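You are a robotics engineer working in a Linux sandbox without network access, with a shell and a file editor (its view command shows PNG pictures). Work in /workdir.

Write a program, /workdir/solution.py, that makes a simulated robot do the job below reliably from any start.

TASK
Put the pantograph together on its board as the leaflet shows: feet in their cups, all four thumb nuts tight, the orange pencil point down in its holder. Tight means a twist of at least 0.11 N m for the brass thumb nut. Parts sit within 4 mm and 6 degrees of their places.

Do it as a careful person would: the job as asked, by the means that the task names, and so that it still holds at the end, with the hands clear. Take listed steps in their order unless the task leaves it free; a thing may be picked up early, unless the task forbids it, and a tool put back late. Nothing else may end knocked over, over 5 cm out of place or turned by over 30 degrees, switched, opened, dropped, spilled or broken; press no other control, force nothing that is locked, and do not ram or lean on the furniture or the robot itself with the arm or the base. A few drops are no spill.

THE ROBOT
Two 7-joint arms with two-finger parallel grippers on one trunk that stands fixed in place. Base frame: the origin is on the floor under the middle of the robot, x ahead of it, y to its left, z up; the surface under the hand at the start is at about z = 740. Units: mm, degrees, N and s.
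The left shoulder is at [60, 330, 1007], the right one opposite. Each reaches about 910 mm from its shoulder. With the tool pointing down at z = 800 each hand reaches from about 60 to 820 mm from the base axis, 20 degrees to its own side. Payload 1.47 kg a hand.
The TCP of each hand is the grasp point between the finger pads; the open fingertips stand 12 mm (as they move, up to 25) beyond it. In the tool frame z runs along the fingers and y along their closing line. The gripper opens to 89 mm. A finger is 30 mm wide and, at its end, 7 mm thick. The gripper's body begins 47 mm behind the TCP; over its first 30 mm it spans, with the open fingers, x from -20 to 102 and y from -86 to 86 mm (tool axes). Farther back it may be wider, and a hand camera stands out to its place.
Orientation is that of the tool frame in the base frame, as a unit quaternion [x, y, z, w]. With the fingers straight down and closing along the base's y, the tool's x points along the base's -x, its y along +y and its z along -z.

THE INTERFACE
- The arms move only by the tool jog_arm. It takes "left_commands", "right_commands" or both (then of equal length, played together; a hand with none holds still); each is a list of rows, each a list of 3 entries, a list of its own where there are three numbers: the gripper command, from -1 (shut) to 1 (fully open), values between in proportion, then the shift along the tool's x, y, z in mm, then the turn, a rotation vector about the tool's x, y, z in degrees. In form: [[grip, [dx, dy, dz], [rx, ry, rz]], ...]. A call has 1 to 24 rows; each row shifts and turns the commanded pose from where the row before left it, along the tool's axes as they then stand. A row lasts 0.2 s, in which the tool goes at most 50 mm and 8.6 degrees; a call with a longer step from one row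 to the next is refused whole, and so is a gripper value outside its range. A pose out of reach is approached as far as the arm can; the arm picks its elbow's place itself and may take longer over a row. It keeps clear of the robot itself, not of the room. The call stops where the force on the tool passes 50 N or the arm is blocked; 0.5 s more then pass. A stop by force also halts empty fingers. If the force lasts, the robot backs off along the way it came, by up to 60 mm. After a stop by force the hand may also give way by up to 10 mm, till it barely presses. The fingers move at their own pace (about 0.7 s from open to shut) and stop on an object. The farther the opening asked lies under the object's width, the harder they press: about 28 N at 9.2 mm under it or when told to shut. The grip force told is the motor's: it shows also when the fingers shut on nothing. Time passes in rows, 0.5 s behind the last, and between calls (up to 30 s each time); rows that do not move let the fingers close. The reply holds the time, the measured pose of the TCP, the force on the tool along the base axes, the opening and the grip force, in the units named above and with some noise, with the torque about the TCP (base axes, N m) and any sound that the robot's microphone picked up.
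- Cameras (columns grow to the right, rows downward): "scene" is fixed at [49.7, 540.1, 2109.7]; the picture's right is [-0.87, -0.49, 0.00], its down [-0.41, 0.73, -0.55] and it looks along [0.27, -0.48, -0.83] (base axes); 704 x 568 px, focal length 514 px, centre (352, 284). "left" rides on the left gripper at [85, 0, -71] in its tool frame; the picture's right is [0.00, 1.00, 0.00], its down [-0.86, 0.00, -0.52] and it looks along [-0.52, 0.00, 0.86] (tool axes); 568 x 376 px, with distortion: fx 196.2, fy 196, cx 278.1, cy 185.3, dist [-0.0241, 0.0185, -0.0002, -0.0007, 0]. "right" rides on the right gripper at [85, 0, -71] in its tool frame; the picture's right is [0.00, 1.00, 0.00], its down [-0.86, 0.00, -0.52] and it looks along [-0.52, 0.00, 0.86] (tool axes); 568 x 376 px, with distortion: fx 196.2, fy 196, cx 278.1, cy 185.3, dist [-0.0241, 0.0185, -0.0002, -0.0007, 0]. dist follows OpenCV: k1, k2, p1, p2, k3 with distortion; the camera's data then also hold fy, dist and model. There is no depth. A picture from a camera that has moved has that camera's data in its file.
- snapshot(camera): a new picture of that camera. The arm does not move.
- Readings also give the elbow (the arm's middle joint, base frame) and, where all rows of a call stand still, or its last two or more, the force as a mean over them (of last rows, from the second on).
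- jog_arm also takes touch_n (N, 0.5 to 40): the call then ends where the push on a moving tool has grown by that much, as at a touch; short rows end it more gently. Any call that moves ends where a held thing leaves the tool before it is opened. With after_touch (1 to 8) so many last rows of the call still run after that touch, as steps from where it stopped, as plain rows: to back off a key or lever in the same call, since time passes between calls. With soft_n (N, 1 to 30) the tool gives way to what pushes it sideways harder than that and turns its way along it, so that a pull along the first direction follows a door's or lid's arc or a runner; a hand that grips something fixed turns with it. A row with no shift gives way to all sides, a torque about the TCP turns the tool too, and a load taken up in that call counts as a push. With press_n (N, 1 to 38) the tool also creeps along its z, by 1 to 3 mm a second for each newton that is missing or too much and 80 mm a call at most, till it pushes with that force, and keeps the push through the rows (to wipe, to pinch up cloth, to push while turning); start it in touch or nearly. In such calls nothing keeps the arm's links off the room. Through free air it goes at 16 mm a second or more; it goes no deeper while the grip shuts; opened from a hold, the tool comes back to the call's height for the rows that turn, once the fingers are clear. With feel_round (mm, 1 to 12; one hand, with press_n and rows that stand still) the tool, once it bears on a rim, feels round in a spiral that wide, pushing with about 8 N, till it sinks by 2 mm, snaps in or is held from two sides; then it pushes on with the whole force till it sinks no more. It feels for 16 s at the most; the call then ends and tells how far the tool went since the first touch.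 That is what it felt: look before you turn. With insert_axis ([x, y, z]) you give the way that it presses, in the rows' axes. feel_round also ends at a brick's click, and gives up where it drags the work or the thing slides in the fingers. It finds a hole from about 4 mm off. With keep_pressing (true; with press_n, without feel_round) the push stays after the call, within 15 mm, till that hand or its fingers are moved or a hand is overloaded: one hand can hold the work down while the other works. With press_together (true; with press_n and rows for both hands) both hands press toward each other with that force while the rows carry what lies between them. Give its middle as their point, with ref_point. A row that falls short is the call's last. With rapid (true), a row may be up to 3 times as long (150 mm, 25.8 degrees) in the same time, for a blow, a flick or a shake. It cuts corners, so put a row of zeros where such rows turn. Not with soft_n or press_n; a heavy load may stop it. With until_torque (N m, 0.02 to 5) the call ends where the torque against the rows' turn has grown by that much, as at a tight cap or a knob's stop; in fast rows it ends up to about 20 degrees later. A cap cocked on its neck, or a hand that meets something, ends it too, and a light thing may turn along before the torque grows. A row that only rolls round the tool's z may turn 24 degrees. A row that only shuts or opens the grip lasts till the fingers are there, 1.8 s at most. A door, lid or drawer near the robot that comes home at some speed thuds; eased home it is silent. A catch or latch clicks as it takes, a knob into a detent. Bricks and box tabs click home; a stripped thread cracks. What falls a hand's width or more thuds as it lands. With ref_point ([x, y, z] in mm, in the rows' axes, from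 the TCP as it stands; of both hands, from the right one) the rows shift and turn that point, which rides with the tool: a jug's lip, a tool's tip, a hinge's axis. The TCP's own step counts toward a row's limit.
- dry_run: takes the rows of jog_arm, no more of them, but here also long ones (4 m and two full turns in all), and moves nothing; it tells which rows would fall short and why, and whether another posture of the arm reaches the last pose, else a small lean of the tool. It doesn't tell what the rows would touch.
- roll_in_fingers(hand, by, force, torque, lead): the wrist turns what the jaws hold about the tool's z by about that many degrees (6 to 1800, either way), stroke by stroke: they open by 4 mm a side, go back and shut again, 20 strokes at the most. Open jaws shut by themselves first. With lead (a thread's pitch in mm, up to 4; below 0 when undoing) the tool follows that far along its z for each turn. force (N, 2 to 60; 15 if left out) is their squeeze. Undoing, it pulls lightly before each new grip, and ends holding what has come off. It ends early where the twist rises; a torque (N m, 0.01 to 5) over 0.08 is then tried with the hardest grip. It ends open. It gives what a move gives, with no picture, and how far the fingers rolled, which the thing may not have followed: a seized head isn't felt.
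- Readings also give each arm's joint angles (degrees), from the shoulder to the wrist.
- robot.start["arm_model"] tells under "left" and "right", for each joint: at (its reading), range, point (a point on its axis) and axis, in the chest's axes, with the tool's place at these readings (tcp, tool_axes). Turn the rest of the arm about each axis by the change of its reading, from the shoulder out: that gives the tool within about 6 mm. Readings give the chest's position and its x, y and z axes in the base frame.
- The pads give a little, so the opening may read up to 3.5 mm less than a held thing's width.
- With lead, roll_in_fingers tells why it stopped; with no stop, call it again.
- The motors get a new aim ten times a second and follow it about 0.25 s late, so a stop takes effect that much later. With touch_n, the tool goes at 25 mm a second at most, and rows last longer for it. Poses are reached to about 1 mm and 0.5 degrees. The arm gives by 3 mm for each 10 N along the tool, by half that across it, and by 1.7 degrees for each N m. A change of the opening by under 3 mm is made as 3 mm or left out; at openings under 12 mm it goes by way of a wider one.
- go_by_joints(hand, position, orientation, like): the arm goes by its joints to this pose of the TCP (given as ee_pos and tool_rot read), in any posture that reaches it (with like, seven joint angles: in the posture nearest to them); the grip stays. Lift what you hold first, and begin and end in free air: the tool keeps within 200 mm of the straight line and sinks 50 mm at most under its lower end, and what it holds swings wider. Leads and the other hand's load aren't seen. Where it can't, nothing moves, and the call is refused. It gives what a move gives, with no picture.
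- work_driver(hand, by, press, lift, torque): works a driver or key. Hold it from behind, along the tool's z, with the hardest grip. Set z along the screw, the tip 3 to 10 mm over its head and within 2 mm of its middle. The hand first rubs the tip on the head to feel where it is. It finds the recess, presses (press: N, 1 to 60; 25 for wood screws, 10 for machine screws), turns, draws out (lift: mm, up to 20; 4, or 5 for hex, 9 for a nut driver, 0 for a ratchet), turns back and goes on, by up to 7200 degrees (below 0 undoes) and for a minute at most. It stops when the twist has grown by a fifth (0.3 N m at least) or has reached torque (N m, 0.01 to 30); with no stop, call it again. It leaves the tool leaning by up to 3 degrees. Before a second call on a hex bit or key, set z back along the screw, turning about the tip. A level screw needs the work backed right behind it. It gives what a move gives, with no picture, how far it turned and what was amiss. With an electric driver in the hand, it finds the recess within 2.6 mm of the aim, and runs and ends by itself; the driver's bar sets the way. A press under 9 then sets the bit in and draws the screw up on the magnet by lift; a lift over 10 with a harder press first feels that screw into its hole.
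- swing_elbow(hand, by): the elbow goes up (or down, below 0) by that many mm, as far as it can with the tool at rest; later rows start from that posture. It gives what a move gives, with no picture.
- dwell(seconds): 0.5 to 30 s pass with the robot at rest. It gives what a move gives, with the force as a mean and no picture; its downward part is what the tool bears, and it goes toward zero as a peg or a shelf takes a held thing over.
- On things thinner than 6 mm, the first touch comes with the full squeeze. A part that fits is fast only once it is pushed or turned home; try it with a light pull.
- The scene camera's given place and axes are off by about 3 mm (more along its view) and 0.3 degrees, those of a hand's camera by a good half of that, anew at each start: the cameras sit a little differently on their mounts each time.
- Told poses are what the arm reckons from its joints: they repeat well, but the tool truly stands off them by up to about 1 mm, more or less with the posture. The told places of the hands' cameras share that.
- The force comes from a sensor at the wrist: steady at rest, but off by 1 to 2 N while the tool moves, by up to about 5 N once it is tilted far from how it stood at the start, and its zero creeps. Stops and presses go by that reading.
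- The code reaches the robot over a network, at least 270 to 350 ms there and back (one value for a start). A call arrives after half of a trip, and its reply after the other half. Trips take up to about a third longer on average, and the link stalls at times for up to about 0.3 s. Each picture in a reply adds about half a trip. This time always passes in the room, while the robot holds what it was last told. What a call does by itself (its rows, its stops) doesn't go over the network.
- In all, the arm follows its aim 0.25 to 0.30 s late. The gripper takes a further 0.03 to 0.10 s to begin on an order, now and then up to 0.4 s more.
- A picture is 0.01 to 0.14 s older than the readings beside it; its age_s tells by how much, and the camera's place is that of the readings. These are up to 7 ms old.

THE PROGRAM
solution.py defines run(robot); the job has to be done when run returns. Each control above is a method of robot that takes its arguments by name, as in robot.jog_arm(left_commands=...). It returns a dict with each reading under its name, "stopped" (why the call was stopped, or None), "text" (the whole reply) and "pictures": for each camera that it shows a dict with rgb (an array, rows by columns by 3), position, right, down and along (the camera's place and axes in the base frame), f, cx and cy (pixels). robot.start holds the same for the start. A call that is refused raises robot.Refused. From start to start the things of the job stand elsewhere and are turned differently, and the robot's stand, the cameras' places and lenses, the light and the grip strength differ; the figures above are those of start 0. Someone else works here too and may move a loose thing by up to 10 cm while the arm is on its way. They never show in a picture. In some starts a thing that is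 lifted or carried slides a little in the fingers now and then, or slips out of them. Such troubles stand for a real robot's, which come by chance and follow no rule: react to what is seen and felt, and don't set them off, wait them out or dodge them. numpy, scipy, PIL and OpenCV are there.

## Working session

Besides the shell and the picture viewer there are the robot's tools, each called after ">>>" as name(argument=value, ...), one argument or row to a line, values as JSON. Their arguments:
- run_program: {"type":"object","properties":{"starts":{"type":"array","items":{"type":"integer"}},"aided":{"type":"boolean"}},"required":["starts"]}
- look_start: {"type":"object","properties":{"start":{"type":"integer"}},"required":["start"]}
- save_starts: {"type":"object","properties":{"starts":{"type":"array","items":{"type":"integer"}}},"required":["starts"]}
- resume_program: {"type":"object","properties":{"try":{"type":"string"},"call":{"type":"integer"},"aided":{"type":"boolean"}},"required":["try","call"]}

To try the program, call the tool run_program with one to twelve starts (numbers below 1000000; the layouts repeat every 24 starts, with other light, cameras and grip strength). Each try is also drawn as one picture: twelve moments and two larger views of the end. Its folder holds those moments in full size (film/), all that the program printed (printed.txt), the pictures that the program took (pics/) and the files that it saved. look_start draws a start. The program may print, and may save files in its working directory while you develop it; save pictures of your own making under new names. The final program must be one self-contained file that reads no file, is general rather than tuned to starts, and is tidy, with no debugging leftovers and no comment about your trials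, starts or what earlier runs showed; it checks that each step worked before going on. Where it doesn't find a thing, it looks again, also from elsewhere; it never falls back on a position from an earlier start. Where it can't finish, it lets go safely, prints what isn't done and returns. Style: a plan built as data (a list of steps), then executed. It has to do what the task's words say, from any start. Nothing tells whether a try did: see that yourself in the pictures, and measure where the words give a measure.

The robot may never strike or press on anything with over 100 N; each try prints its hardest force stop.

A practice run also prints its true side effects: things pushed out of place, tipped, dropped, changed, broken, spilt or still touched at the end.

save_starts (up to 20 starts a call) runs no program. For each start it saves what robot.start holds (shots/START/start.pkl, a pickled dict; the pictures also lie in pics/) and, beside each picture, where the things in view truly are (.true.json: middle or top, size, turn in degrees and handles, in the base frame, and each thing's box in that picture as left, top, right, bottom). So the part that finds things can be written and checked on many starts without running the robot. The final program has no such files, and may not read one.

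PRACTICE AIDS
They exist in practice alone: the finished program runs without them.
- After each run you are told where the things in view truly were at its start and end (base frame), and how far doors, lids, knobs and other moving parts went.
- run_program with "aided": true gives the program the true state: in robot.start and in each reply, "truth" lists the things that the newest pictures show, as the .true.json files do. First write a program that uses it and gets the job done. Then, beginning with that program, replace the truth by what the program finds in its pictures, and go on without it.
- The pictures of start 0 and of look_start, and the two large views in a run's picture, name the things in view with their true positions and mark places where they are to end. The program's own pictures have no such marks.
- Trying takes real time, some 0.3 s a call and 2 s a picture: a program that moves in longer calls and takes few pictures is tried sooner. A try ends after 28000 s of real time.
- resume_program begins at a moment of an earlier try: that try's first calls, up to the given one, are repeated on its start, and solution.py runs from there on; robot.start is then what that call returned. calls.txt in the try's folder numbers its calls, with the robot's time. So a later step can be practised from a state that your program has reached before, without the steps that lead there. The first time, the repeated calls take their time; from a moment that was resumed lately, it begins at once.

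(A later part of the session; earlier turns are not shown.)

```bash
cd /workdir; ls; wc -l src/*; cat src/10_base.py src/15_shapes.py
```

```text
dev.py
ds.py
e1.py
e2.py
e3.py
e4.py
e5.py
e6.py
geo.py
mont.py
pics
runs
shots
solution.py
src
start0
truth.py
v
xlib.py
  138 src/10_base.py
   88 src/15_shapes.py
  217 src/20_view.py
  105 src/30_find.py
   91 src/40_arm.py
  639 total
"""Assembles a pantograph on its board with two arms and their hand cameras."""
import math

import cv2
import numpy as np
from scipy.optimize import least_squares
from scipy.spatial.transform import Rotation

UP = np.array([0.0, 0.0, 1.0])
TABLE = 740.0
TRAVEL_Z = 925.0
SHOULDER = {"left": np.array([60.0, 330.0, 1007.0]), "right": np.array([60.0, -330.0, 1007.0])}
CAMERA_IN_TOOL = np.array([85.0, 0.0, -71.0])
CAMERA_TILT = 31.15
EASY_REACH = 622.0
FULL_REACH = 638.0


class Trouble(Exception):
    """A step did not work out."""


# ---------------------------------------------------------------- poses

def unit(v):
    v = np.asarray(v, float)
    return v / np.linalg.norm(v, axis=-1, keepdims=True)


def wrap(angle):
    return (angle + 180.0) % 360.0 - 180.0


def bearing(v):
    return math.degrees(math.atan2(v[1], v[0]))


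def heading(angle):
    return np.array([math.cos(math.radians(angle)), math.sin(math.radians(angle)), 0.0])


def turn(vector):
    return Rotation.from_rotvec(np.asarray(vector, float), degrees=True).as_matrix()


def turn_of(matrix):
    return Rotation.from_matrix(matrix).as_rotvec(degrees=True)


def attitude(azimuth, lean=0.0, roll=0.0):
    """Tool axes with the camera toward `azimuth` and the fingers leaning that way from straight down."""
    return Rotation.from_euler("ZYX", [azimuth, -lean, roll + 180.0], degrees=True).as_matrix()


def angles_of(matrix):
    azimuth, pitch, roll = Rotation.from_matrix(matrix).as_euler("ZYX", degrees=True)
    return np.array([azimuth, -pitch, wrap(roll - 180.0)])


class Pose:
    """A rigid placement; `a @ b` chains two of them and `a(points)` maps points."""

    def __init__(self, p=(0.0, 0.0, 0.0), R=None):
        self.p = np.array(p, float)
        self.R = np.eye(3) if R is None else np.array(R, float)

    def __call__(self, points):
        return np.asarray(points, float) @ self.R.T + self.p

    def __matmul__(self, other):
        return Pose(self(other.p), self.R @ other.R)

    def inverse(self):
        return Pose(-self.R.T @ self.p, self.R.T)

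    def shifted(self, shift):
        return Pose(self.p + shift, self.R)

    def raised(self, height):
        return self.shifted(UP * height)

    def turned(self, vector, about):
        Q = turn(vector)
        return Pose(about + Q @ (self.p - about), Q @ self.R)

    @property
    def yaw(self):
        return bearing(self.R[:, 0])

    @property
    def tilt(self):
        return math.degrees(math.acos(np.clip(self.R[2, 2], -1.0, 1.0)))


def flat(x, y, z, yaw=0.0):
    return Pose((x, y, z), turn(UP * yaw))


def posture(side, tool):
    """Shoulder-to-wrist distance and the three wrist angles of a tool pose, with the elbow up."""
    axis = tool.R[:, 2]
    flange = tool.p - 247.0 * axis - SHOULDER[side]
    forearm = unit(flange)
    for _ in range(6):
        offset = unit(forearm - (forearm @ axis) * axis + 1e-6)
        wrist = flange - 76.0 * offset
        span = np.linalg.norm(wrist)
        corner = math.acos(min(1.0, (351.2 ** 2 + span ** 2 - 297.7 ** 2) / (702.4 * span)))
        slope = math.asin(wrist[2] / span) - corner - math.radians(12.75)
        level = unit(wrist * [1.0, 1.0, 0.0])
        forearm = level * math.cos(slope) + UP * math.sin(slope)
    under = level * math.sin(slope) - UP * math.cos(slope)
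    twist = math.degrees(math.atan2(axis @ np.cross(forearm, under), axis @ under))
    bend = math.degrees(math.acos(np.clip(forearm @ axis, -1.0, 1.0)))
    spin = math.degrees(math.atan2(-offset @ tool.R[:, 1], offset @ tool.R[:, 0]))
    return span, twist, bend, spin


def strain(side, tool):
    """0 for an easy tool pose, growing toward the arm's limits, infinite beyond them."""
    span, twist, bend, spin = posture(side, tool)
    if not 260.0 < span < FULL_REACH or abs(twist) > 95.0 or not 15.0 < bend < 150.0 or abs(spin) > 155.0:
        return math.inf
    return (max(0.0, span - 600.0) / 15.0) ** 2 + (max(0.0, 25.0 - bend) / 6.0) ** 2 + (max(0.0, abs(spin) - 110.0) / 30.0) ** 2


def eased(side, tool, limit=EASY_REACH):
    """The pose, drawn in or raised as far as the arm needs to keep clear of its limits."""
    inward = unit((SHOULDER[side] - tool.p) * [1.0, 1.0, 0.0])
    for _ in range(100):
        span, twist, bend, _ = posture(side, tool)
        if span > limit and abs(twist) < 100.0:
            tool = tool.shifted(inward * 4.0)
        elif bend < 15.0 or abs(twist) >= 100.0:
            tool = tool.raised(5.0)
        else:
            break
    return tool


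# ---------------------------------------------------------------- shapes

def ring(radius, z, x=0.0, count=32):
    angle = np.arange(count) * 2 * np.pi / count
    return np.stack([x + radius * np.cos(angle), radius * np.sin(angle), np.full(count, float(z))], 1)


def lathe(*profile, x=0.0):
    return np.vstack([ring(radius, z, x) for radius, z in profile])


def box(xs, ys, zs):
    return np.array([[x, y, z] for x in xs for y in ys for z in zs], float)


def slab(half):
    """A bar's body: 20 wide, 6 thick, with rounded corners and bevelled edges."""
    corner = ring(1.0, 0.0)
    middles = np.sign(corner + [1e-6, 1e-6, 0.0]) * [half - 8.5, 1.5, 0.0]
    return np.vstack([middles + corner * r + UP * z for r, z in ((7.7, -3), (8.5, -2.2), (8.5, 2.2), (7.7, 3))])


class Piece:
    """A convex piece of a thing, or a round hole in it, and the tone that sets it off in a picture."""

    def __init__(self, points, tone, hole=False):
        self.points, self.tone, self.hole = np.asarray(points, float), tone, hole


def stud(x):
    return Piece(lathe((2.9, 3), (2.9, 20.2), (2.2, 21), x=x), "other")


def foot(x):
    return Piece(lathe((6.5, -3), (10, -13), (10, -16), (9, -17), x=x), "black")


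def bore(x, radius=3.5, top=3.0):
    return Piece(ring(radius, top, x), "other", hole=True)


def cup(x, y, inner, outer):
    at = np.array([x, y, 0.0])
    return [Piece(lathe((outer, 0), (outer, 3)) + at, "black"),
            Piece(lathe((inner, 3), (inner, 0)) + at, "white", hole=True)]


class Kind:
    """What a thing looks like: pieces to fit it by, and further ones that only take up room."""

    def __init__(self, name, fitted, others=(), half=0.0):
        self.name, self.fitted, self.half = name, list(fitted), half
        self.solids = [piece for piece in self.fitted + list(others) if not piece.hole]
        self.points = np.vstack([piece.points for piece in self.solids])


PIVOT, RED_JOINT, APEX = np.array([[-165.0, -62.0, 0.0], [-90.0, 18.47, 0.0], [-15.0, 98.93, 0.0]])
TRACER, BLUE_JOINT = np.array([[-15.0, -62.0, 0.0], [60.0, 18.47, 0.0]])
BOARD_TOP = TABLE + 9.0

RED = Kind("red bar", [Piece(slab(122), "red"), bore(-110), stud(0), stud(110)], [foot(0), foot(110)], 122)
GREEN = Kind("green bar", [Piece(slab(67), "green"), stud(-55), stud(55)],
             [foot(55), Piece(lathe((4, -3), (4, -17), x=-55), "other")], 67)
BLUE = Kind("blue bar", [Piece(slab(122), "blue"), bore(-110), bore(0)],
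            [Piece(lathe((8, 3), (8, 17), x=110), "black"), Piece(lathe((8, -3), (8, -23), x=110), "black")], 122)
YELLOW = Kind("yellow bar", [Piece(slab(67), "gold"), bore(-55), bore(55)], half=67)
NUT = Kind("thumb nut", [Piece(lathe((11.5, 6), (12, 5.5), (12, -5.5), (11.5, -6)), "gold"),
                         Piece(lathe((7, -6), (7, -10)), "gold"), bore(0, 3.3, 6), bore(0, 3.3, -10)])
PENCIL = Kind("pencil", [Piece(lathe((5, 105), (5, 16)), "orange")], [Piece(lathe((5, 16), (0.5, 0)), "other")])
BOARD = Kind("board", cup(*TRACER[:2], 4.6, 8.2) + cup(*APEX[:2], 10.6, 14.2) + cup(*BLUE_JOINT[:2], 10.6, 14.2)
             + [Piece(lathe((12, 0), (12, 14)) + PIVOT, "black"), Piece(lathe((3, 14), (3, 31), (2, 32)) + PIVOT, "black")],
             [Piece(box((-190, 190), (-125, 125), (-9, 0)), "white")])
TRAY = Kind("side board", [Piece(box((-140, 140), (-90, 90), (-9, 0)), "wood")])


def finger_tip(opening):
    """How far the fingertips stand beyond the TCP at this opening."""
    return float(np.interp(opening, [0, 10, 24, 32, 50, 70, 89], [24.5, 25, 25.1, 24.7, 22.9, 19, 12.3]))


def finger_boxes(opening):
    """Pad, backing and knuckle of the finger on the tool's +y side, each as its x, y and z spans."""
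    y, tip = opening / 2.0, finger_tip(opening)
    return [((-15, 15), (y, y + 7), (tip - 40, tip)),
            ((-10, 10), (y + 7, y + 14), (tip - 40, tip - 10)),
            ((-15, 15), (y, y + 18), (-47, tip - 38))]
```

```bash
cd /workdir; cat src/20_view.py src/30_find.py
```

```text
# ---------------------------------------------------------------- pictures

def ramp(value, low, high):
    return np.clip((value - low) / (high - low), 0.0, 1.0).astype(np.float32)


def tone_map(rgb, tone):
    """For each pixel, how much it looks like that material, from 0 to 1."""
    r, g, b = np.moveaxis(cv2.GaussianBlur(rgb, (0, 0), 0.7), -1, 0)
    if tone == "red":
        return ramp((r - g - abs(g - b)) / (r + 15), 0.05, 0.55)
    if tone == "green":
        return ramp((g - np.maximum(r, b)) / (g + 15), 0.05, 0.35)
    if tone == "blue":
        return ramp((b - np.maximum(r, g)) / (b + 15), 0.2, 0.42)
    if tone == "gold":
        return ramp((g - b - 2 * np.maximum(0, g - 1.1 * r) - 2 * np.maximum(0, 0.52 * r - g)) / (g + 12), 0.28, 0.55)
    if tone == "orange":
        return ramp((r - g) / (r + 15), 0.25, 0.45) * ramp((g - b) / (r + 15), 0.04, 0.14)
    if tone == "wood":
        return ramp((r - b) / (r + 15), 0.08, 0.22)
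    brightest = np.maximum(np.maximum(r, g), b)
    around = cv2.blur(cv2.dilate(brightest, np.ones((25, 25), np.uint8)), (25, 25))
    dark = 1.0 - ramp(brightest / (around + 1.0), 0.22, 0.55)
    if tone == "black":
        return dark
    colour = (brightest - np.minimum(np.minimum(r, g), b)) / (brightest + 15)
    return (1.0 - dark) * (1.0 - ramp(colour, 0.1, 0.2))


class View:
    """One picture of a hand camera, with the place it was taken from."""

    def __init__(self, picture, tool, opening, mount=Pose()):
        rgb = np.asarray(picture["rgb"], np.float32)
        grey = np.median(rgb[-18:-3, 230:330].reshape(-1, 3), 0) + 1.0
        self.rgb = rgb * (grey[1] / grey)
        axes = np.array([picture["right"], picture["down"], picture["along"]], float).T
        self.told = Pose(picture["position"], Rotation.from_matrix(axes).as_matrix())
        self.pose = self.told @ mount
        self.focal = np.array([picture["f"], picture.get("fy", picture["f"])], float)
        self.centre = np.array([picture["cx"], picture["cy"]], float)
        self.dist = np.array(picture.get("dist", np.zeros(5)), float)
        self.tool, self.tones = tool, {}
        self.free = np.zeros(rgb.shape[:2], np.float32)
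        self.free[3:-3, 3:-3] = 1.0
        y, tip = opening / 2.0, finger_tip(opening)
        link = np.vstack([box((-15, 15), (y, y + 18), (tip - 42,)), box((-15, 15), (y, y + 58), (-52,))])
        for corners in [box(*spans) for spans in finger_boxes(opening)] + [link]:
            self.cover(tool(corners))
            self.cover(tool(corners * [1, -1, 1]))
        self.cover(tool(box((-20, 20), (-62, 62), (-44, -68))))

    def normalised(self, points, pose=None):
        pose = pose or self.pose
        q = (np.asarray(points, float) - pose.p) @ pose.R
        return q[..., :2] / np.maximum(q[..., 2:], 1.0)

    def project(self, points, pose=None):
        n = self.normalised(points, pose)
        x, y = n[..., 0], n[..., 1]
        k1, k2, p1, p2, k3 = self.dist
        r2 = np.minimum(x * x + y * y, 3.6)
        gain = 1.0 + r2 * (k1 + r2 * (k2 + r2 * k3))
        near = np.clip(n, -2.0, 2.0)
        across = 2 * near[..., 0] * near[..., 1]
        u = x * gain + p1 * across + p2 * (r2 + 2 * near[..., 0] ** 2)
        v = y * gain + p2 * across + p1 * (r2 + 2 * near[..., 1] ** 2)
        return np.clip(np.stack([u, v], -1) * self.focal + self.centre, -9000.0, 9000.0)

    def sample(self, pixels, image):
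        pixels = np.asarray(pixels, np.float32)
        return cv2.remap(image, pixels[..., 0], pixels[..., 1], cv2.INTER_LINEAR)

    def at(self, points, image):
        return self.sample(self.project(points)[None], image)[0]

    def tone(self, name):
        if name not in self.tones:
            self.tones[name] = tone_map(self.rgb, name)
        return self.tones[name]

    def paint(self, image, points, value, margin=0):
        hull = cv2.convexHull(np.round(self.project(points)).astype(np.int32))
        cv2.fillConvexPoly(image, hull, value)
        if margin:
            cv2.polylines(image, [hull], True, value, 2 * margin)

    def cover(self, points, margin=3):
        """Leaves out the part of the picture that these points span."""
        self.paint(self.free, points, 0.0, margin)

    def without(self, kind, pose):
        for piece in kind.solids:
            self.cover(pose(piece.points), 2)
        return self

    def silhouette(self, points):
        """Points all round the outline of a convex piece, and their outward directions in the picture."""
        order = cv2.convexHull(self.normalised(points).astype(np.float32) * 200, returnPoints=False)[:, 0]
        corners = points[np.append(order, order[0])]
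        pixels = self.project(corners)
        way = np.append(0.0, np.cumsum(np.linalg.norm(np.diff(pixels, axis=0), axis=1)))
        count = int(np.clip(way[-1] / 2.0, 16, 300))
        marks = np.arange(count) * way[-1] / count
        found = np.stack([np.interp(marks, way, corners[:, k]) for k in range(3)], 1)
        return found, self.outward(found)

    def outward(self, loop):
        pixels = self.project(loop)
        tangent = unit(np.roll(pixels, -1, 0) - np.roll(pixels, 1, 0) + 1e-9)
        normal = tangent[:, ::-1] * [1.0, -1.0]
        return normal * np.sign(np.sum(normal * (pixels - pixels.mean(0))))

    def outline(self, kind, piece, pose):
        """The visible outline of one piece: points in the base frame and their outward directions."""
        points = pose(piece.points)
        if piece.hole:
            rim = points[:32]
            facing = pose.R[:, 2] * np.sign(piece.points[0, 2]) @ unit(self.pose.p - rim.mean(0))
            if len(points) > 32:
                wall_seen = np.sum((rim - rim.mean(0)) * (self.pose.p - rim), 1) < 0
                rim = np.where(wall_seen[:, None], points[32:], rim)
            return rim, self.outward(rim), np.full(32, facing > 0.4)
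        points, normals = self.silhouette(points)
        pixels = self.project(points)
        seen = np.ones(len(points), bool)
        for other in kind.fitted:
            if other is not piece and not other.hole and other.tone == piece.tone:
                hull = cv2.convexHull(self.project(pose(other.points)).astype(np.float32))
                near = np.all((pixels > hull.min(0) - 2) & (pixels < hull.max(0) + 2), 1)
                for i in np.flatnonzero(near):
                    seen[i] &= cv2.pointPolygonTest(hull, tuple(pixels[i] + normals[i] * 1.5), False) < 0
        return points, normals, seen

    def edges(self, kind, piece, pose, reach):
        """Where the picture shows that outline: points, directions, offsets in pixels and strengths."""
        points, normals, seen = self.outline(kind, piece, pose)
        pixels = self.project(points)
        seen = seen & (self.sample(pixels[None], self.free)[0] > 0.99)
        if seen.sum() < 4:
            return None
        points, normals, pixels = points[seen], normals[seen], pixels[seen]
        steps = np.arange(-reach - 3.0, reach + 3.01, 0.5)
        lines = pixels[:, None] + steps[None, :, None] * normals[:, None]
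        colour = self.sample(lines, self.rgb)
        if piece.tone == "other":
            ground = tone_map(colour, kind.fitted[0].tone)
            usual = ground[:, -4:] > 0.5
            usual = np.median(colour[:, -4:][usual] if usual.any() else colour[:, -1], 0)
            tone = ramp(np.linalg.norm(colour - usual, axis=-1) / (np.linalg.norm(usual) + 15), 0.12, 0.45)
        else:
            tone = self.sample(lines, self.tone(piece.tone))
        fall = (tone[:, 3:-9] - tone[:, 9:-3]) * self.sample(lines, self.free)[:, 9:-3]
        best = np.argmax(fall * (1.0 - 0.3 * (steps[6:-6] / reach) ** 2), 1)
        rows = np.arange(len(best))
        mix = np.array([[1.0, 0.5, 0.2], [-1.0, 0.5, 0.2], [0.0, -1.0, 0.2]], np.float32)
        offset = steps[6:-6][best]
        for _ in range(2):
            across = offset[:, None] + np.arange(-2.5, 2.51, 0.5)
            window = self.sample(pixels[:, None] + across[..., None] * normals[:, None], self.rgb) @ mix
            outside = window[:, -2:].mean(1)
            contrast = window[:, :2].mean(1) - outside
            share = np.einsum("nsc,nc->ns", window - outside[:, None], contrast) / (np.sum(contrast ** 2, 1)[:, None] + 1.0)
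            offset = offset + np.clip(0.5 * np.clip(share[:, 1:-1], 0.0, 1.0).sum(1) - 2.25, -0.8, 0.8)
        return points, normals, offset, np.clip(fall[rows, best], 0.0, 1.0)


def nudged(pose, change):
    return pose @ Pose(change[:3], turn(change[3:6]))


def fit(kind, pose, views, slack, reaches=(6, 4, 2, 1.5), pieces=None, mount=None):
    """Lays a model's outlines on the pictures; gives the pose and the share of them that is borne out.

    `slack` is how far each of the six freedoms may be expected to be off, in the thing's own axes.
    With `mount`, the slack of the camera on its mount, that is fitted too and given as a third result.
    """
    slack = np.concatenate([slack, np.full(6, 1e-4) if mount is None else mount, [0.25]]).astype(float)
    free = np.flatnonzero(slack > 1e-3)
    change, support = np.zeros(13), 0.0
    cameras = [view.pose for view in views]
    for reach in reaches:
        now = nudged(pose, change)
        found = [(k, piece, view.edges(kind, piece, now, reach))
                 for k, view in enumerate(views) for piece in pieces or kind.fitted]
        found = [(k, now.inverse()(e[0]), e[1], views[k].project(e[0]) + e[1] * e[2][:, None], e[3], piece)
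                 for k, piece, e in found if e]
        if not found:
            break
        strength = np.concatenate([item[4] for item in found])
        weight = np.where(strength > 0.25, strength, 0.0)

        def misses(change):
            placed = nudged(pose, change)
            return np.concatenate([
                np.sum((views[k].project(placed(points), nudged(cameras[k], change[6:12])) - goal) * normals, 1)
                + (0.0 if piece.hole or piece.tone == "other" else change[12])
                for k, points, normals, goal, _, piece in found])

        miss = misses(change)
        slope = np.stack([(misses(change + np.eye(13)[i] * 0.02) - miss) / 0.02 for i in free], 1)
        step = np.zeros(len(free))
        for scale in np.geomspace(reach, max(0.5, reach / 4.0), 5):
            trust = weight / (1.0 + ((miss + slope @ step) / scale) ** 2) ** 2
            prior = 1.0 / slack[free] ** 2
            step = -np.linalg.solve(slope.T * trust @ slope + np.diag(prior), slope.T * trust @ miss + prior * change[free])
        change[free] += step
        support = float(np.mean(np.minimum(1.0, 1.5 * weight) * np.exp(-(misses(change) / 1.2) ** 2)))
        support *= min(1.0, len(weight) / 24.0)
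        for view, camera in zip(views, cameras):
            view.pose = nudged(camera, change[6:12])
    if mount is None:
        return nudged(pose, change), support
    return nudged(pose, change), support, nudged(Pose(), change[6:12])


# ---------------------------------------------------------------- finding things

CELL = 3.0
FIELD = np.stack(np.meshgrid(np.arange(430.0, 1000.0, CELL), np.arange(-640.0, 680.0, CELL)), -1)


def seen_from_above(view, image, z):
    """A picture's values laid out on the level plane at that height, and where they are known."""
    pixels = view.project(np.dstack([FIELD, np.full(FIELD.shape[:2], z)]))
    free = view.sample(pixels, view.free)
    return view.sample(pixels, image) * free, free


def best_rectangles(evidence, length, width, rim, step):
    """For each yaw, the place where a rectangle of that size stands out most; best first."""
    half = int(math.hypot(length, width) / 2 / CELL + rim / CELL) + 1
    offsets = np.stack(np.meshgrid(*[np.arange(-half, half + 1) * CELL] * 2), -1)
    found = []
    for yaw in np.arange(0.0, 180.0, step):
        along, across = abs(offsets @ heading(yaw)[:2]), abs(offsets @ heading(yaw + 90)[:2])
        inside = (along < length / 2) & (across < width / 2)
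        around = (along < length / 2 + rim) & (across < width / 2 + rim) & ~inside
        kernel = (inside / inside.sum() - 0.7 * around / around.sum()).astype(np.float32)
        _, score, _, (col, row) = cv2.minMaxLoc(cv2.filter2D(evidence, -1, kernel, borderType=cv2.BORDER_CONSTANT))
        found.append((score, FIELD[row, col], yaw))
    return sorted(found, key=lambda item: -item[0])


def merged(views, tone, z):
    layers = [seen_from_above(view, view.tone(tone), z) for view in views]
    return sum(layer[0] for layer in layers) / np.maximum(sum(layer[1] for layer in layers), 0.5)


def likeness(views, points, tone):
    """How much the pictures show that tone at these points, where they show them."""
    free = np.array([view.at(points, view.free) for view in views])
    values = np.array([view.at(points, view.tone(tone)) for view in views])
    return float((free * values).sum() / (free.sum() + 0.2 * len(points)))


def find_board(views):
    white = merged(views, "white", BOARD_TOP)
    _, (x, y), yaw = best_rectangles(white, 380.0, 250.0, 12.0, 2.0)[0]
    tries = []
    for way in (yaw, yaw + 180.0):
        pose, _ = fit(BOARD, flat(x, y, BOARD_TOP, way), views, (9, 9, 0, 0, 0, 3), (8, 4, 2), BOARD.solids[-1:])
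        tries.append(fit(BOARD, pose, views, (3, 3, 0, 0, 0, 1), (4, 2, 1.5)))
    pose, support = max(tries, key=lambda item: item[1])
    return pose if support > 0.3 else None


def find_tray(views, near):
    """The wooden side board nearest to a point."""
    table = cv2.dilate((merged(views, "blue table", TABLE) > 0.5).astype(np.uint8), np.ones((3, 3), np.uint8))
    return table


def on_ray(view, point, z):
    return view.pose.p + (point - view.pose.p) * (z - view.pose.p[2]) / (point[2] - view.pose.p[2])


def dark_parts_shown(kind, pose, views):
    """How dark the pictures are where a bar's feet or pencil holder would show beside its body."""
    total = count = 0.0
    for view in views:
        region = np.zeros_like(view.free)
        for piece in kind.solids:
            if piece.tone == "black":
                view.paint(region, pose(piece.points), 1.0)
        view.paint(region, pose(kind.fitted[0].points), 0.0, 1)
        region *= view.free
        total, count = total + (region * view.tone("black")).sum(), count + region.sum()
    return total / (count + 10.0)


def fit_bar(kind, guesses, views):
    """The best of several guesses at a bar's pose, refined."""
    tries = []
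    for guess in guesses:
        pose, support = fit(kind, guess, views, (8, 6, 6, 4, 5, 4), (6, 4, 3, 2, 1.5))
        tries.append((support + 0.5 * dark_parts_shown(kind, pose, views), support, pose))
    _, support, pose = max(tries, key=lambda item: item[0])
    return pose, support


def find_bar(kind, views):
    tone = kind.fitted[0].tone
    line = np.linspace(-kind.half + 6, kind.half - 6, 24)[:, None] * [1.0, 0.0, 0.0]
    sightings = []
    for view in views:
        evidence, _ = seen_from_above(view, view.tone(tone), 765.0)
        if evidence.sum() > 40.0:
            _, (x, y), yaw = best_rectangles(evidence, 2.0 * kind.half, 18.0, 12.0, 3.0)[0]
            for z in np.arange(TABLE + 4.0, TABLE + 44.0, 4.0):
                pose = Pose(on_ray(view, np.array([x, y, 765.0]), z), turn(UP * yaw))
                sightings.append((likeness(views, pose(line), tone), pose))
    if not sightings:
        return None
    pose = max(sightings, key=lambda item: item[0])[1]
    rolls = (0.0, 90.0, -90.0, 180.0) if kind is not YELLOW else (0.0,)
    guesses = [pose @ Pose(R=turn(UP * way) @ turn([roll, 0, 0])) for way in (0.0, 180.0) for roll in rolls]
    pose, support = fit_bar(kind, guesses, views)
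    return pose if support > 0.3 else None
```

```bash
cd /workdir; cat src/40_arm.py dev.py truth.py mont.py; cat /tmp/t1.py; nproc; free -g
```

```text
# ---------------------------------------------------------------- moving

class Arm:
    """One arm: turns wanted poses into rows and keeps its newest readings."""

    def __init__(self, robot, side):
        self.robot, self.side = robot, side
        self.asked = 89.0
        self.read(robot.start)
        self.aim = self.tool

    def read(self, reply):
        side = self.side
        self.reply = reply
        self.tool = Pose(reply[side + "_ee_pos"], Rotation.from_quat(reply[side + "_tool_rot"]).as_matrix())
        self.force = np.array(reply[side + "_force"], float)
        self.torque = np.array(reply[side + "_ft_torque"], float)
        self.opening = float(reply[side + "_grip_width"])
        self.joints = np.array(reply[side + "_joint angles"], float)

    def row(self, start, end, opening=None):
        grip = np.clip((self.asked if opening is None else opening) / 44.5 - 1.0, -1.0, 1.0)
        step = start.inverse() @ end
        return [float(grip), step.p.tolist(), turn_of(step.R).tolist()]

    def send(self, rows, end, **options):
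        """Plays rows that lead to `end`; tells whether they all ran."""
        self.read(self.robot.jog_arm(**{self.side + "_commands": rows}, **options))
        stopped = self.reply["stopped"]
        astray = np.linalg.norm(self.tool.p - end.p) > 6.0
        self.aim = self.tool if stopped or astray else end
        return not stopped

    def follow(self, poses, **options):
        for first in range(0, len(poses), 24):
            batch = [self.aim] + poses[first:first + 24]
            if not self.send([self.row(a, b) for a, b in zip(batch, batch[1:])], batch[-1], **options):
                return False
        return True

    def line(self, start, goal, step=40.0):
        """Poses on the straight way, turning the way round that the wrist allows."""
        first = angles_of(start.R)
        change = wrap(angles_of(goal.R) - first)
        if abs(change[0]) > 40.0:
            sign = 1.0 if self.side == "left" else -1.0
            now = sign * self.joints[6]
            now += wrap(wrist_turn(self.side, start) - now)
            wanted = wrist_turn(self.side, goal) - now
            change[0] = wanted + wrap(change[0] - wanted)
        count = max(1, math.ceil(np.linalg.norm(goal.p - start.p) / step), math.ceil(np.abs(change).sum() / 8.4))
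        return [Pose(start.p + (goal.p - start.p) * i / count, attitude(*(first + change * i / count)))
                for i in range(1, count + 1)]

    def move(self, goal, step=40.0, **options):
        return self.follow(self.line(self.aim, goal, step), **options)

    def travel(self, goal, height=TRAVEL_Z):
        """Goes up, across and down to a pose in free air."""
        def above(pose):
            return within_reach(self.side, pose.raised(max(0.0, height - pose.p[2])), FULL_REACH - 8.0)

        up, over = above(self.aim), above(goal)
        across = [within_reach(self.side, pose, FULL_REACH - 8.0) for pose in self.line(up, over, 36.0)]
        path = self.line(self.aim, up) + across + self.line(over, goal, 30.0)
        poses = [self.aim]
        for pose in path:
            if np.linalg.norm(pose.p - poses[-1].p) > 0.01 or np.abs(pose.R - poses[-1].R).max() > 1e-4:
                poses += self.line(poses[-1], pose, 48.0)
        if not self.follow(poses[1:]) or np.linalg.norm(self.tool.p - goal.p) > 6.0:
            raise Trouble(f"the {self.side} hand did not get to {np.round(goal.p)}: {self.reply['stopped']}")

    def grip(self, opening):
        self.asked = opening
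        self.send([self.row(self.aim, self.aim)], self.aim)
        return self.opening

    def look(self):
        return View(self.robot.snapshot(camera=self.side)["pictures"][self.side], self.opening)

    def over(self, point, height, azimuth=None, lean=CAMERA_TILT):
        """The tool pose that has the point in the middle of the picture, from that far."""
        point = np.asarray(point, float)
        R = attitude(bearing(point - SHOULDER[self.side]) if azimuth is None else azimuth, lean)
        sight = R @ turn([0.0, -CAMERA_TILT, 0.0]) @ UP
        return within_reach(self.side, Pose(point - sight * height - R @ CAMERA_IN_TOOL, R))

    def park(self):
        self.travel(Pose((470.0, SHOULDER[self.side][1] * 1.3, 960.0), attitude(0.0, 20.0)))
import glob,json,os,sys,time
exec(''.join(open(f).read() for f in sorted(glob.glob('/workdir/src/[0-4]*.py'))))
import geo
from truth import things
from mont import mont
NOM=Pose(CAMERA_IN_TOOL,np.array([[0,1,0],[-.8558,0,-.5173],[-.5173,0,.8558]]).T)
def loadview(p,opening=89):
    c=geo.loadcam(p); cam=Pose(c['position'],Rotation.from_matrix(np.array([c['right'],c['down'],c['along']]).T).as_matrix())
    v=View(c,cam@NOM.inverse(),opening); v.name=p; v.side='left' if 'left' in p else 'right'; return v
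def dataset(run):
    f=sorted(glob.glob(f'{run}/pics/*.png'))[3:]; p=f'{run}/shots.json'
    if os.path.exists(p): tags=[t[0] for t in json.load(open(p))]
    else: tags=['survey' if geo.loadcam(q)['position'][2]>1030 else '?' for q in f]
    out=[]
    for t,q in zip(tags,f): v=loadview(q); v.tag=t; out.append(v)
    return out
def draw(v,items,s=3,crop=None,edges=True):
    im=cv2.resize(np.clip(v.rgb*(0.6+0.4*v.free[...,None]),0,255).astype(np.uint8)[:,:,::-1],None,fx=s,fy=s,interpolation=cv2.INTER_CUBIC)
    for kind,pose in items:
        for pc in kind.fitted:
            P,N,seen=v.outline(kind,pc,pose)
            for q in v.project(P[seen]): cv2.circle(im,tuple(np.round((q+.5)*s-.5).astype(int).tolist()),0,(255,0,255),-1)
            e=v.edges(kind,pc,pose,2) if edges else None
            if e:
                for q,w in zip(v.project(e[0])+e[1]*e[2][:,None],e[3]):
                    if w>.25: cv2.circle(im,tuple(np.round((q+.5)*s-.5).astype(int).tolist()),0,(255,255,0),-1)
    if crop is not None:
        c=v.project(crop[0]); r=crop[1]; im=cv2.getRectSubPix(im,(2*r*s,2*r*s),tuple(map(float,c*s)))
    return im
np.set_printoptions(precision=2,suppress=True,linewidth=200)
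RUNS=sorted(glob.glob('/workdir/runs/00[78]_start*'))
import json,numpy as np
def things(s):
    T={}
    for c in ['scene','left','right']:
        for t in json.load(open(f'/workdir/shots/{s%24}/pics/000_{c}.true.json'))['things']:
            T[(t['name'],tuple(t['centre']))]=t
    return list(T.values())
import sys,cv2,numpy as np
def mont(ims,cols,out,s=1.0):
    ims=[cv2.resize(i,None,fx=s,fy=s,interpolation=cv2.INTER_CUBIC if s>=1 else cv2.INTER_AREA) for i in ims]
    h=max(i.shape[0] for i in ims);w=max(i.shape[1] for i in ims)
    rows=-(-len(ims)//cols);M=np.zeros((rows*h,cols*w,3),np.uint8)
    for k,i in enumerate(ims):
        if i.ndim==2:i=np.dstack([i]*3)
        M[k//cols*h:k//cols*h+i.shape[0],k%cols*w:k%cols*w+i.shape[1]]=i
    cv2.imwrite(out,M)
if __name__=='__main__':
    mont([cv2.imread(p) for p in sys.argv[4:]],int(sys.argv[2]),sys.argv[1],float(sys.argv[3]))
from dev import *
for run in RUNS:
    s=int(run.split('start')[1]); V=dataset(run); S=[v for v in V if v.tag=='survey']; T={t['name'].split()[0]:t for t in things(s)}
    t0=time.time(); b=find_board(S); o=f'{s:2d} board {(b.p-T["pantograph"]["centre"])[:2]} {wrap(b.yaw-T["pantograph"]["yaw"]):.1f}'
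    for k in (RED,GREEN,BLUE,YELLOW):
        t=T[k.name.split()[0]]; p=find_bar(k,S)
        if p is None: o+=' NONE'; continue
        c=p([0,0,{RED:2,GREEN:2,BLUE:-3,YELLOW:0}[k]])
        o+=f' |{k.name[0]} {np.round(c-t["centre"]).astype(int)} {wrap(p.yaw-t["yaw"]):.0f} {p.tilt:.0f}/{t["tilt"]}'
    print(o,f'{time.time()-t0:.1f}s')
2
               total        used        free      shared  buff/cache   available
Mem:               3           0           3           0           0           3
Swap:              0           0           0
```

```bash
cd /workdir; echo $PYTHONPATH; cp /tmp/t1.py t1.py; timeout 550 python3 t1.py; cat shots/0/pics/000_scene.true.json | head -c 3000
```

```text
 1 board [-1.31 -0.18] 1.1 |r [0 2 0] -0 0/0 |g [0 2 1] -0 1/0 |b [0 3 9] 0 179/0 |y [27 -4 -2] 174 6/0 10.0s
{"time_s": 0.0, "things": [{"name": "pantograph board", "centre": [738.0, 100.0, 760.0], "size": [380.0, 250.0, 41.0], "yaw": -91.0, "tilt": 0, "foot_top_z": [740.0, 781.0], "box": [147, 271, 290, 408]}, {"name": "red pantograph bar", "centre": [696.0, 461.0, 768.0], "size": [244.0, 20.0, 38.0], "yaw": 4.0, "tilt": 0, "foot_top_z": [749.0, 787.0], "box": [110, 423, 189, 468]}, {"name": "green pantograph bar", "centre": [617.0, 381.0, 764.0], "size": [134.0, 20.0, 38.0], "yaw": 33.0, "tilt": 5, "foot_top_z": [739.0, 789.0], "box": [166, 429, 219, 440]}, {"name": "blue pantograph bar", "centre": [735.0, -150.0, 770.0], "size": [244.0, 20.0, 40.0], "yaw": 0.0, "tilt": 0, "foot_top_z": [750.0, 790.0], "box": [238, 251, 289, 282]}, {"name": "yellow pantograph bar", "centre": [735.0, -210.0, 773.0], "size": [134.0, 20.0, 6.0], "yaw": 0.0, "tilt": 0, "foot_top_z": [770.0, 776.0], "box": [263, 247, 298, 266]}, {"name": "jumbo pencil", "centre": [701.0, 522.0, 801.0], "size": [10.0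, 10.0, 105.0], "yaw": -86.0, "tilt": 1, "foot_top_z": [749.0, 854.0], "box": [116, 454, 130, 465]}, {"name": "brass thumb nut", "centre": [647.0, -332.0, 748.0], "size": [24.0, 24.0, 16.0], "yaw": -113.0, "tilt": 0, "foot_top_z": [740.0, 756.0], "box": [321, 242, 328, 250]}, {"name": "brass thumb nut", "centre": [693.0, -251.0, 757.0], "size": [24.0, 24.0, 16.0], "yaw": 158.0, "tilt": 0, "foot_top_z": [749.0, 765.0], "box": [295, 252, 303, 260]}, {"name": "brass thumb nut", "centre": [601.0, -195.0, 757.0], "size": [24.0, 24.0, 16.0], "yaw": 61.0, "tilt": 0, "foot_top_z": [749.0, 765.0]}, {"name": "brass thumb nut", "centre": [850.0, -215.0, 757.0], "size": [24.0, 24.0, 16.0], "yaw": -167.0, "tilt": 0, "foot_top_z": [749.0, 765.0], "box": [250, 241, 257, 248]}, {"name": "upper bar board", "centre": [735.0, -210.0, 755.0], "size": [180.0, 280.0, 30.0], "yaw": -90.0, "tilt": 0, "foot_top_z": [740.0, 770.0], "box": [231, 227, 333, 294]}]}Traceback (most recent call last):
  File "/workdir/t1.py", line 4, in <module>
    t0=time.time(); b=find_board(S); o=f'{s:2d} board {(b.p-T["pantograph"]["centre"])[:2]} {wrap(b.yaw-T["pantograph"]["yaw"]):.1f}'
                                                        ^^^
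AttributeError: 'NoneType' object has no attribute 'p'
```

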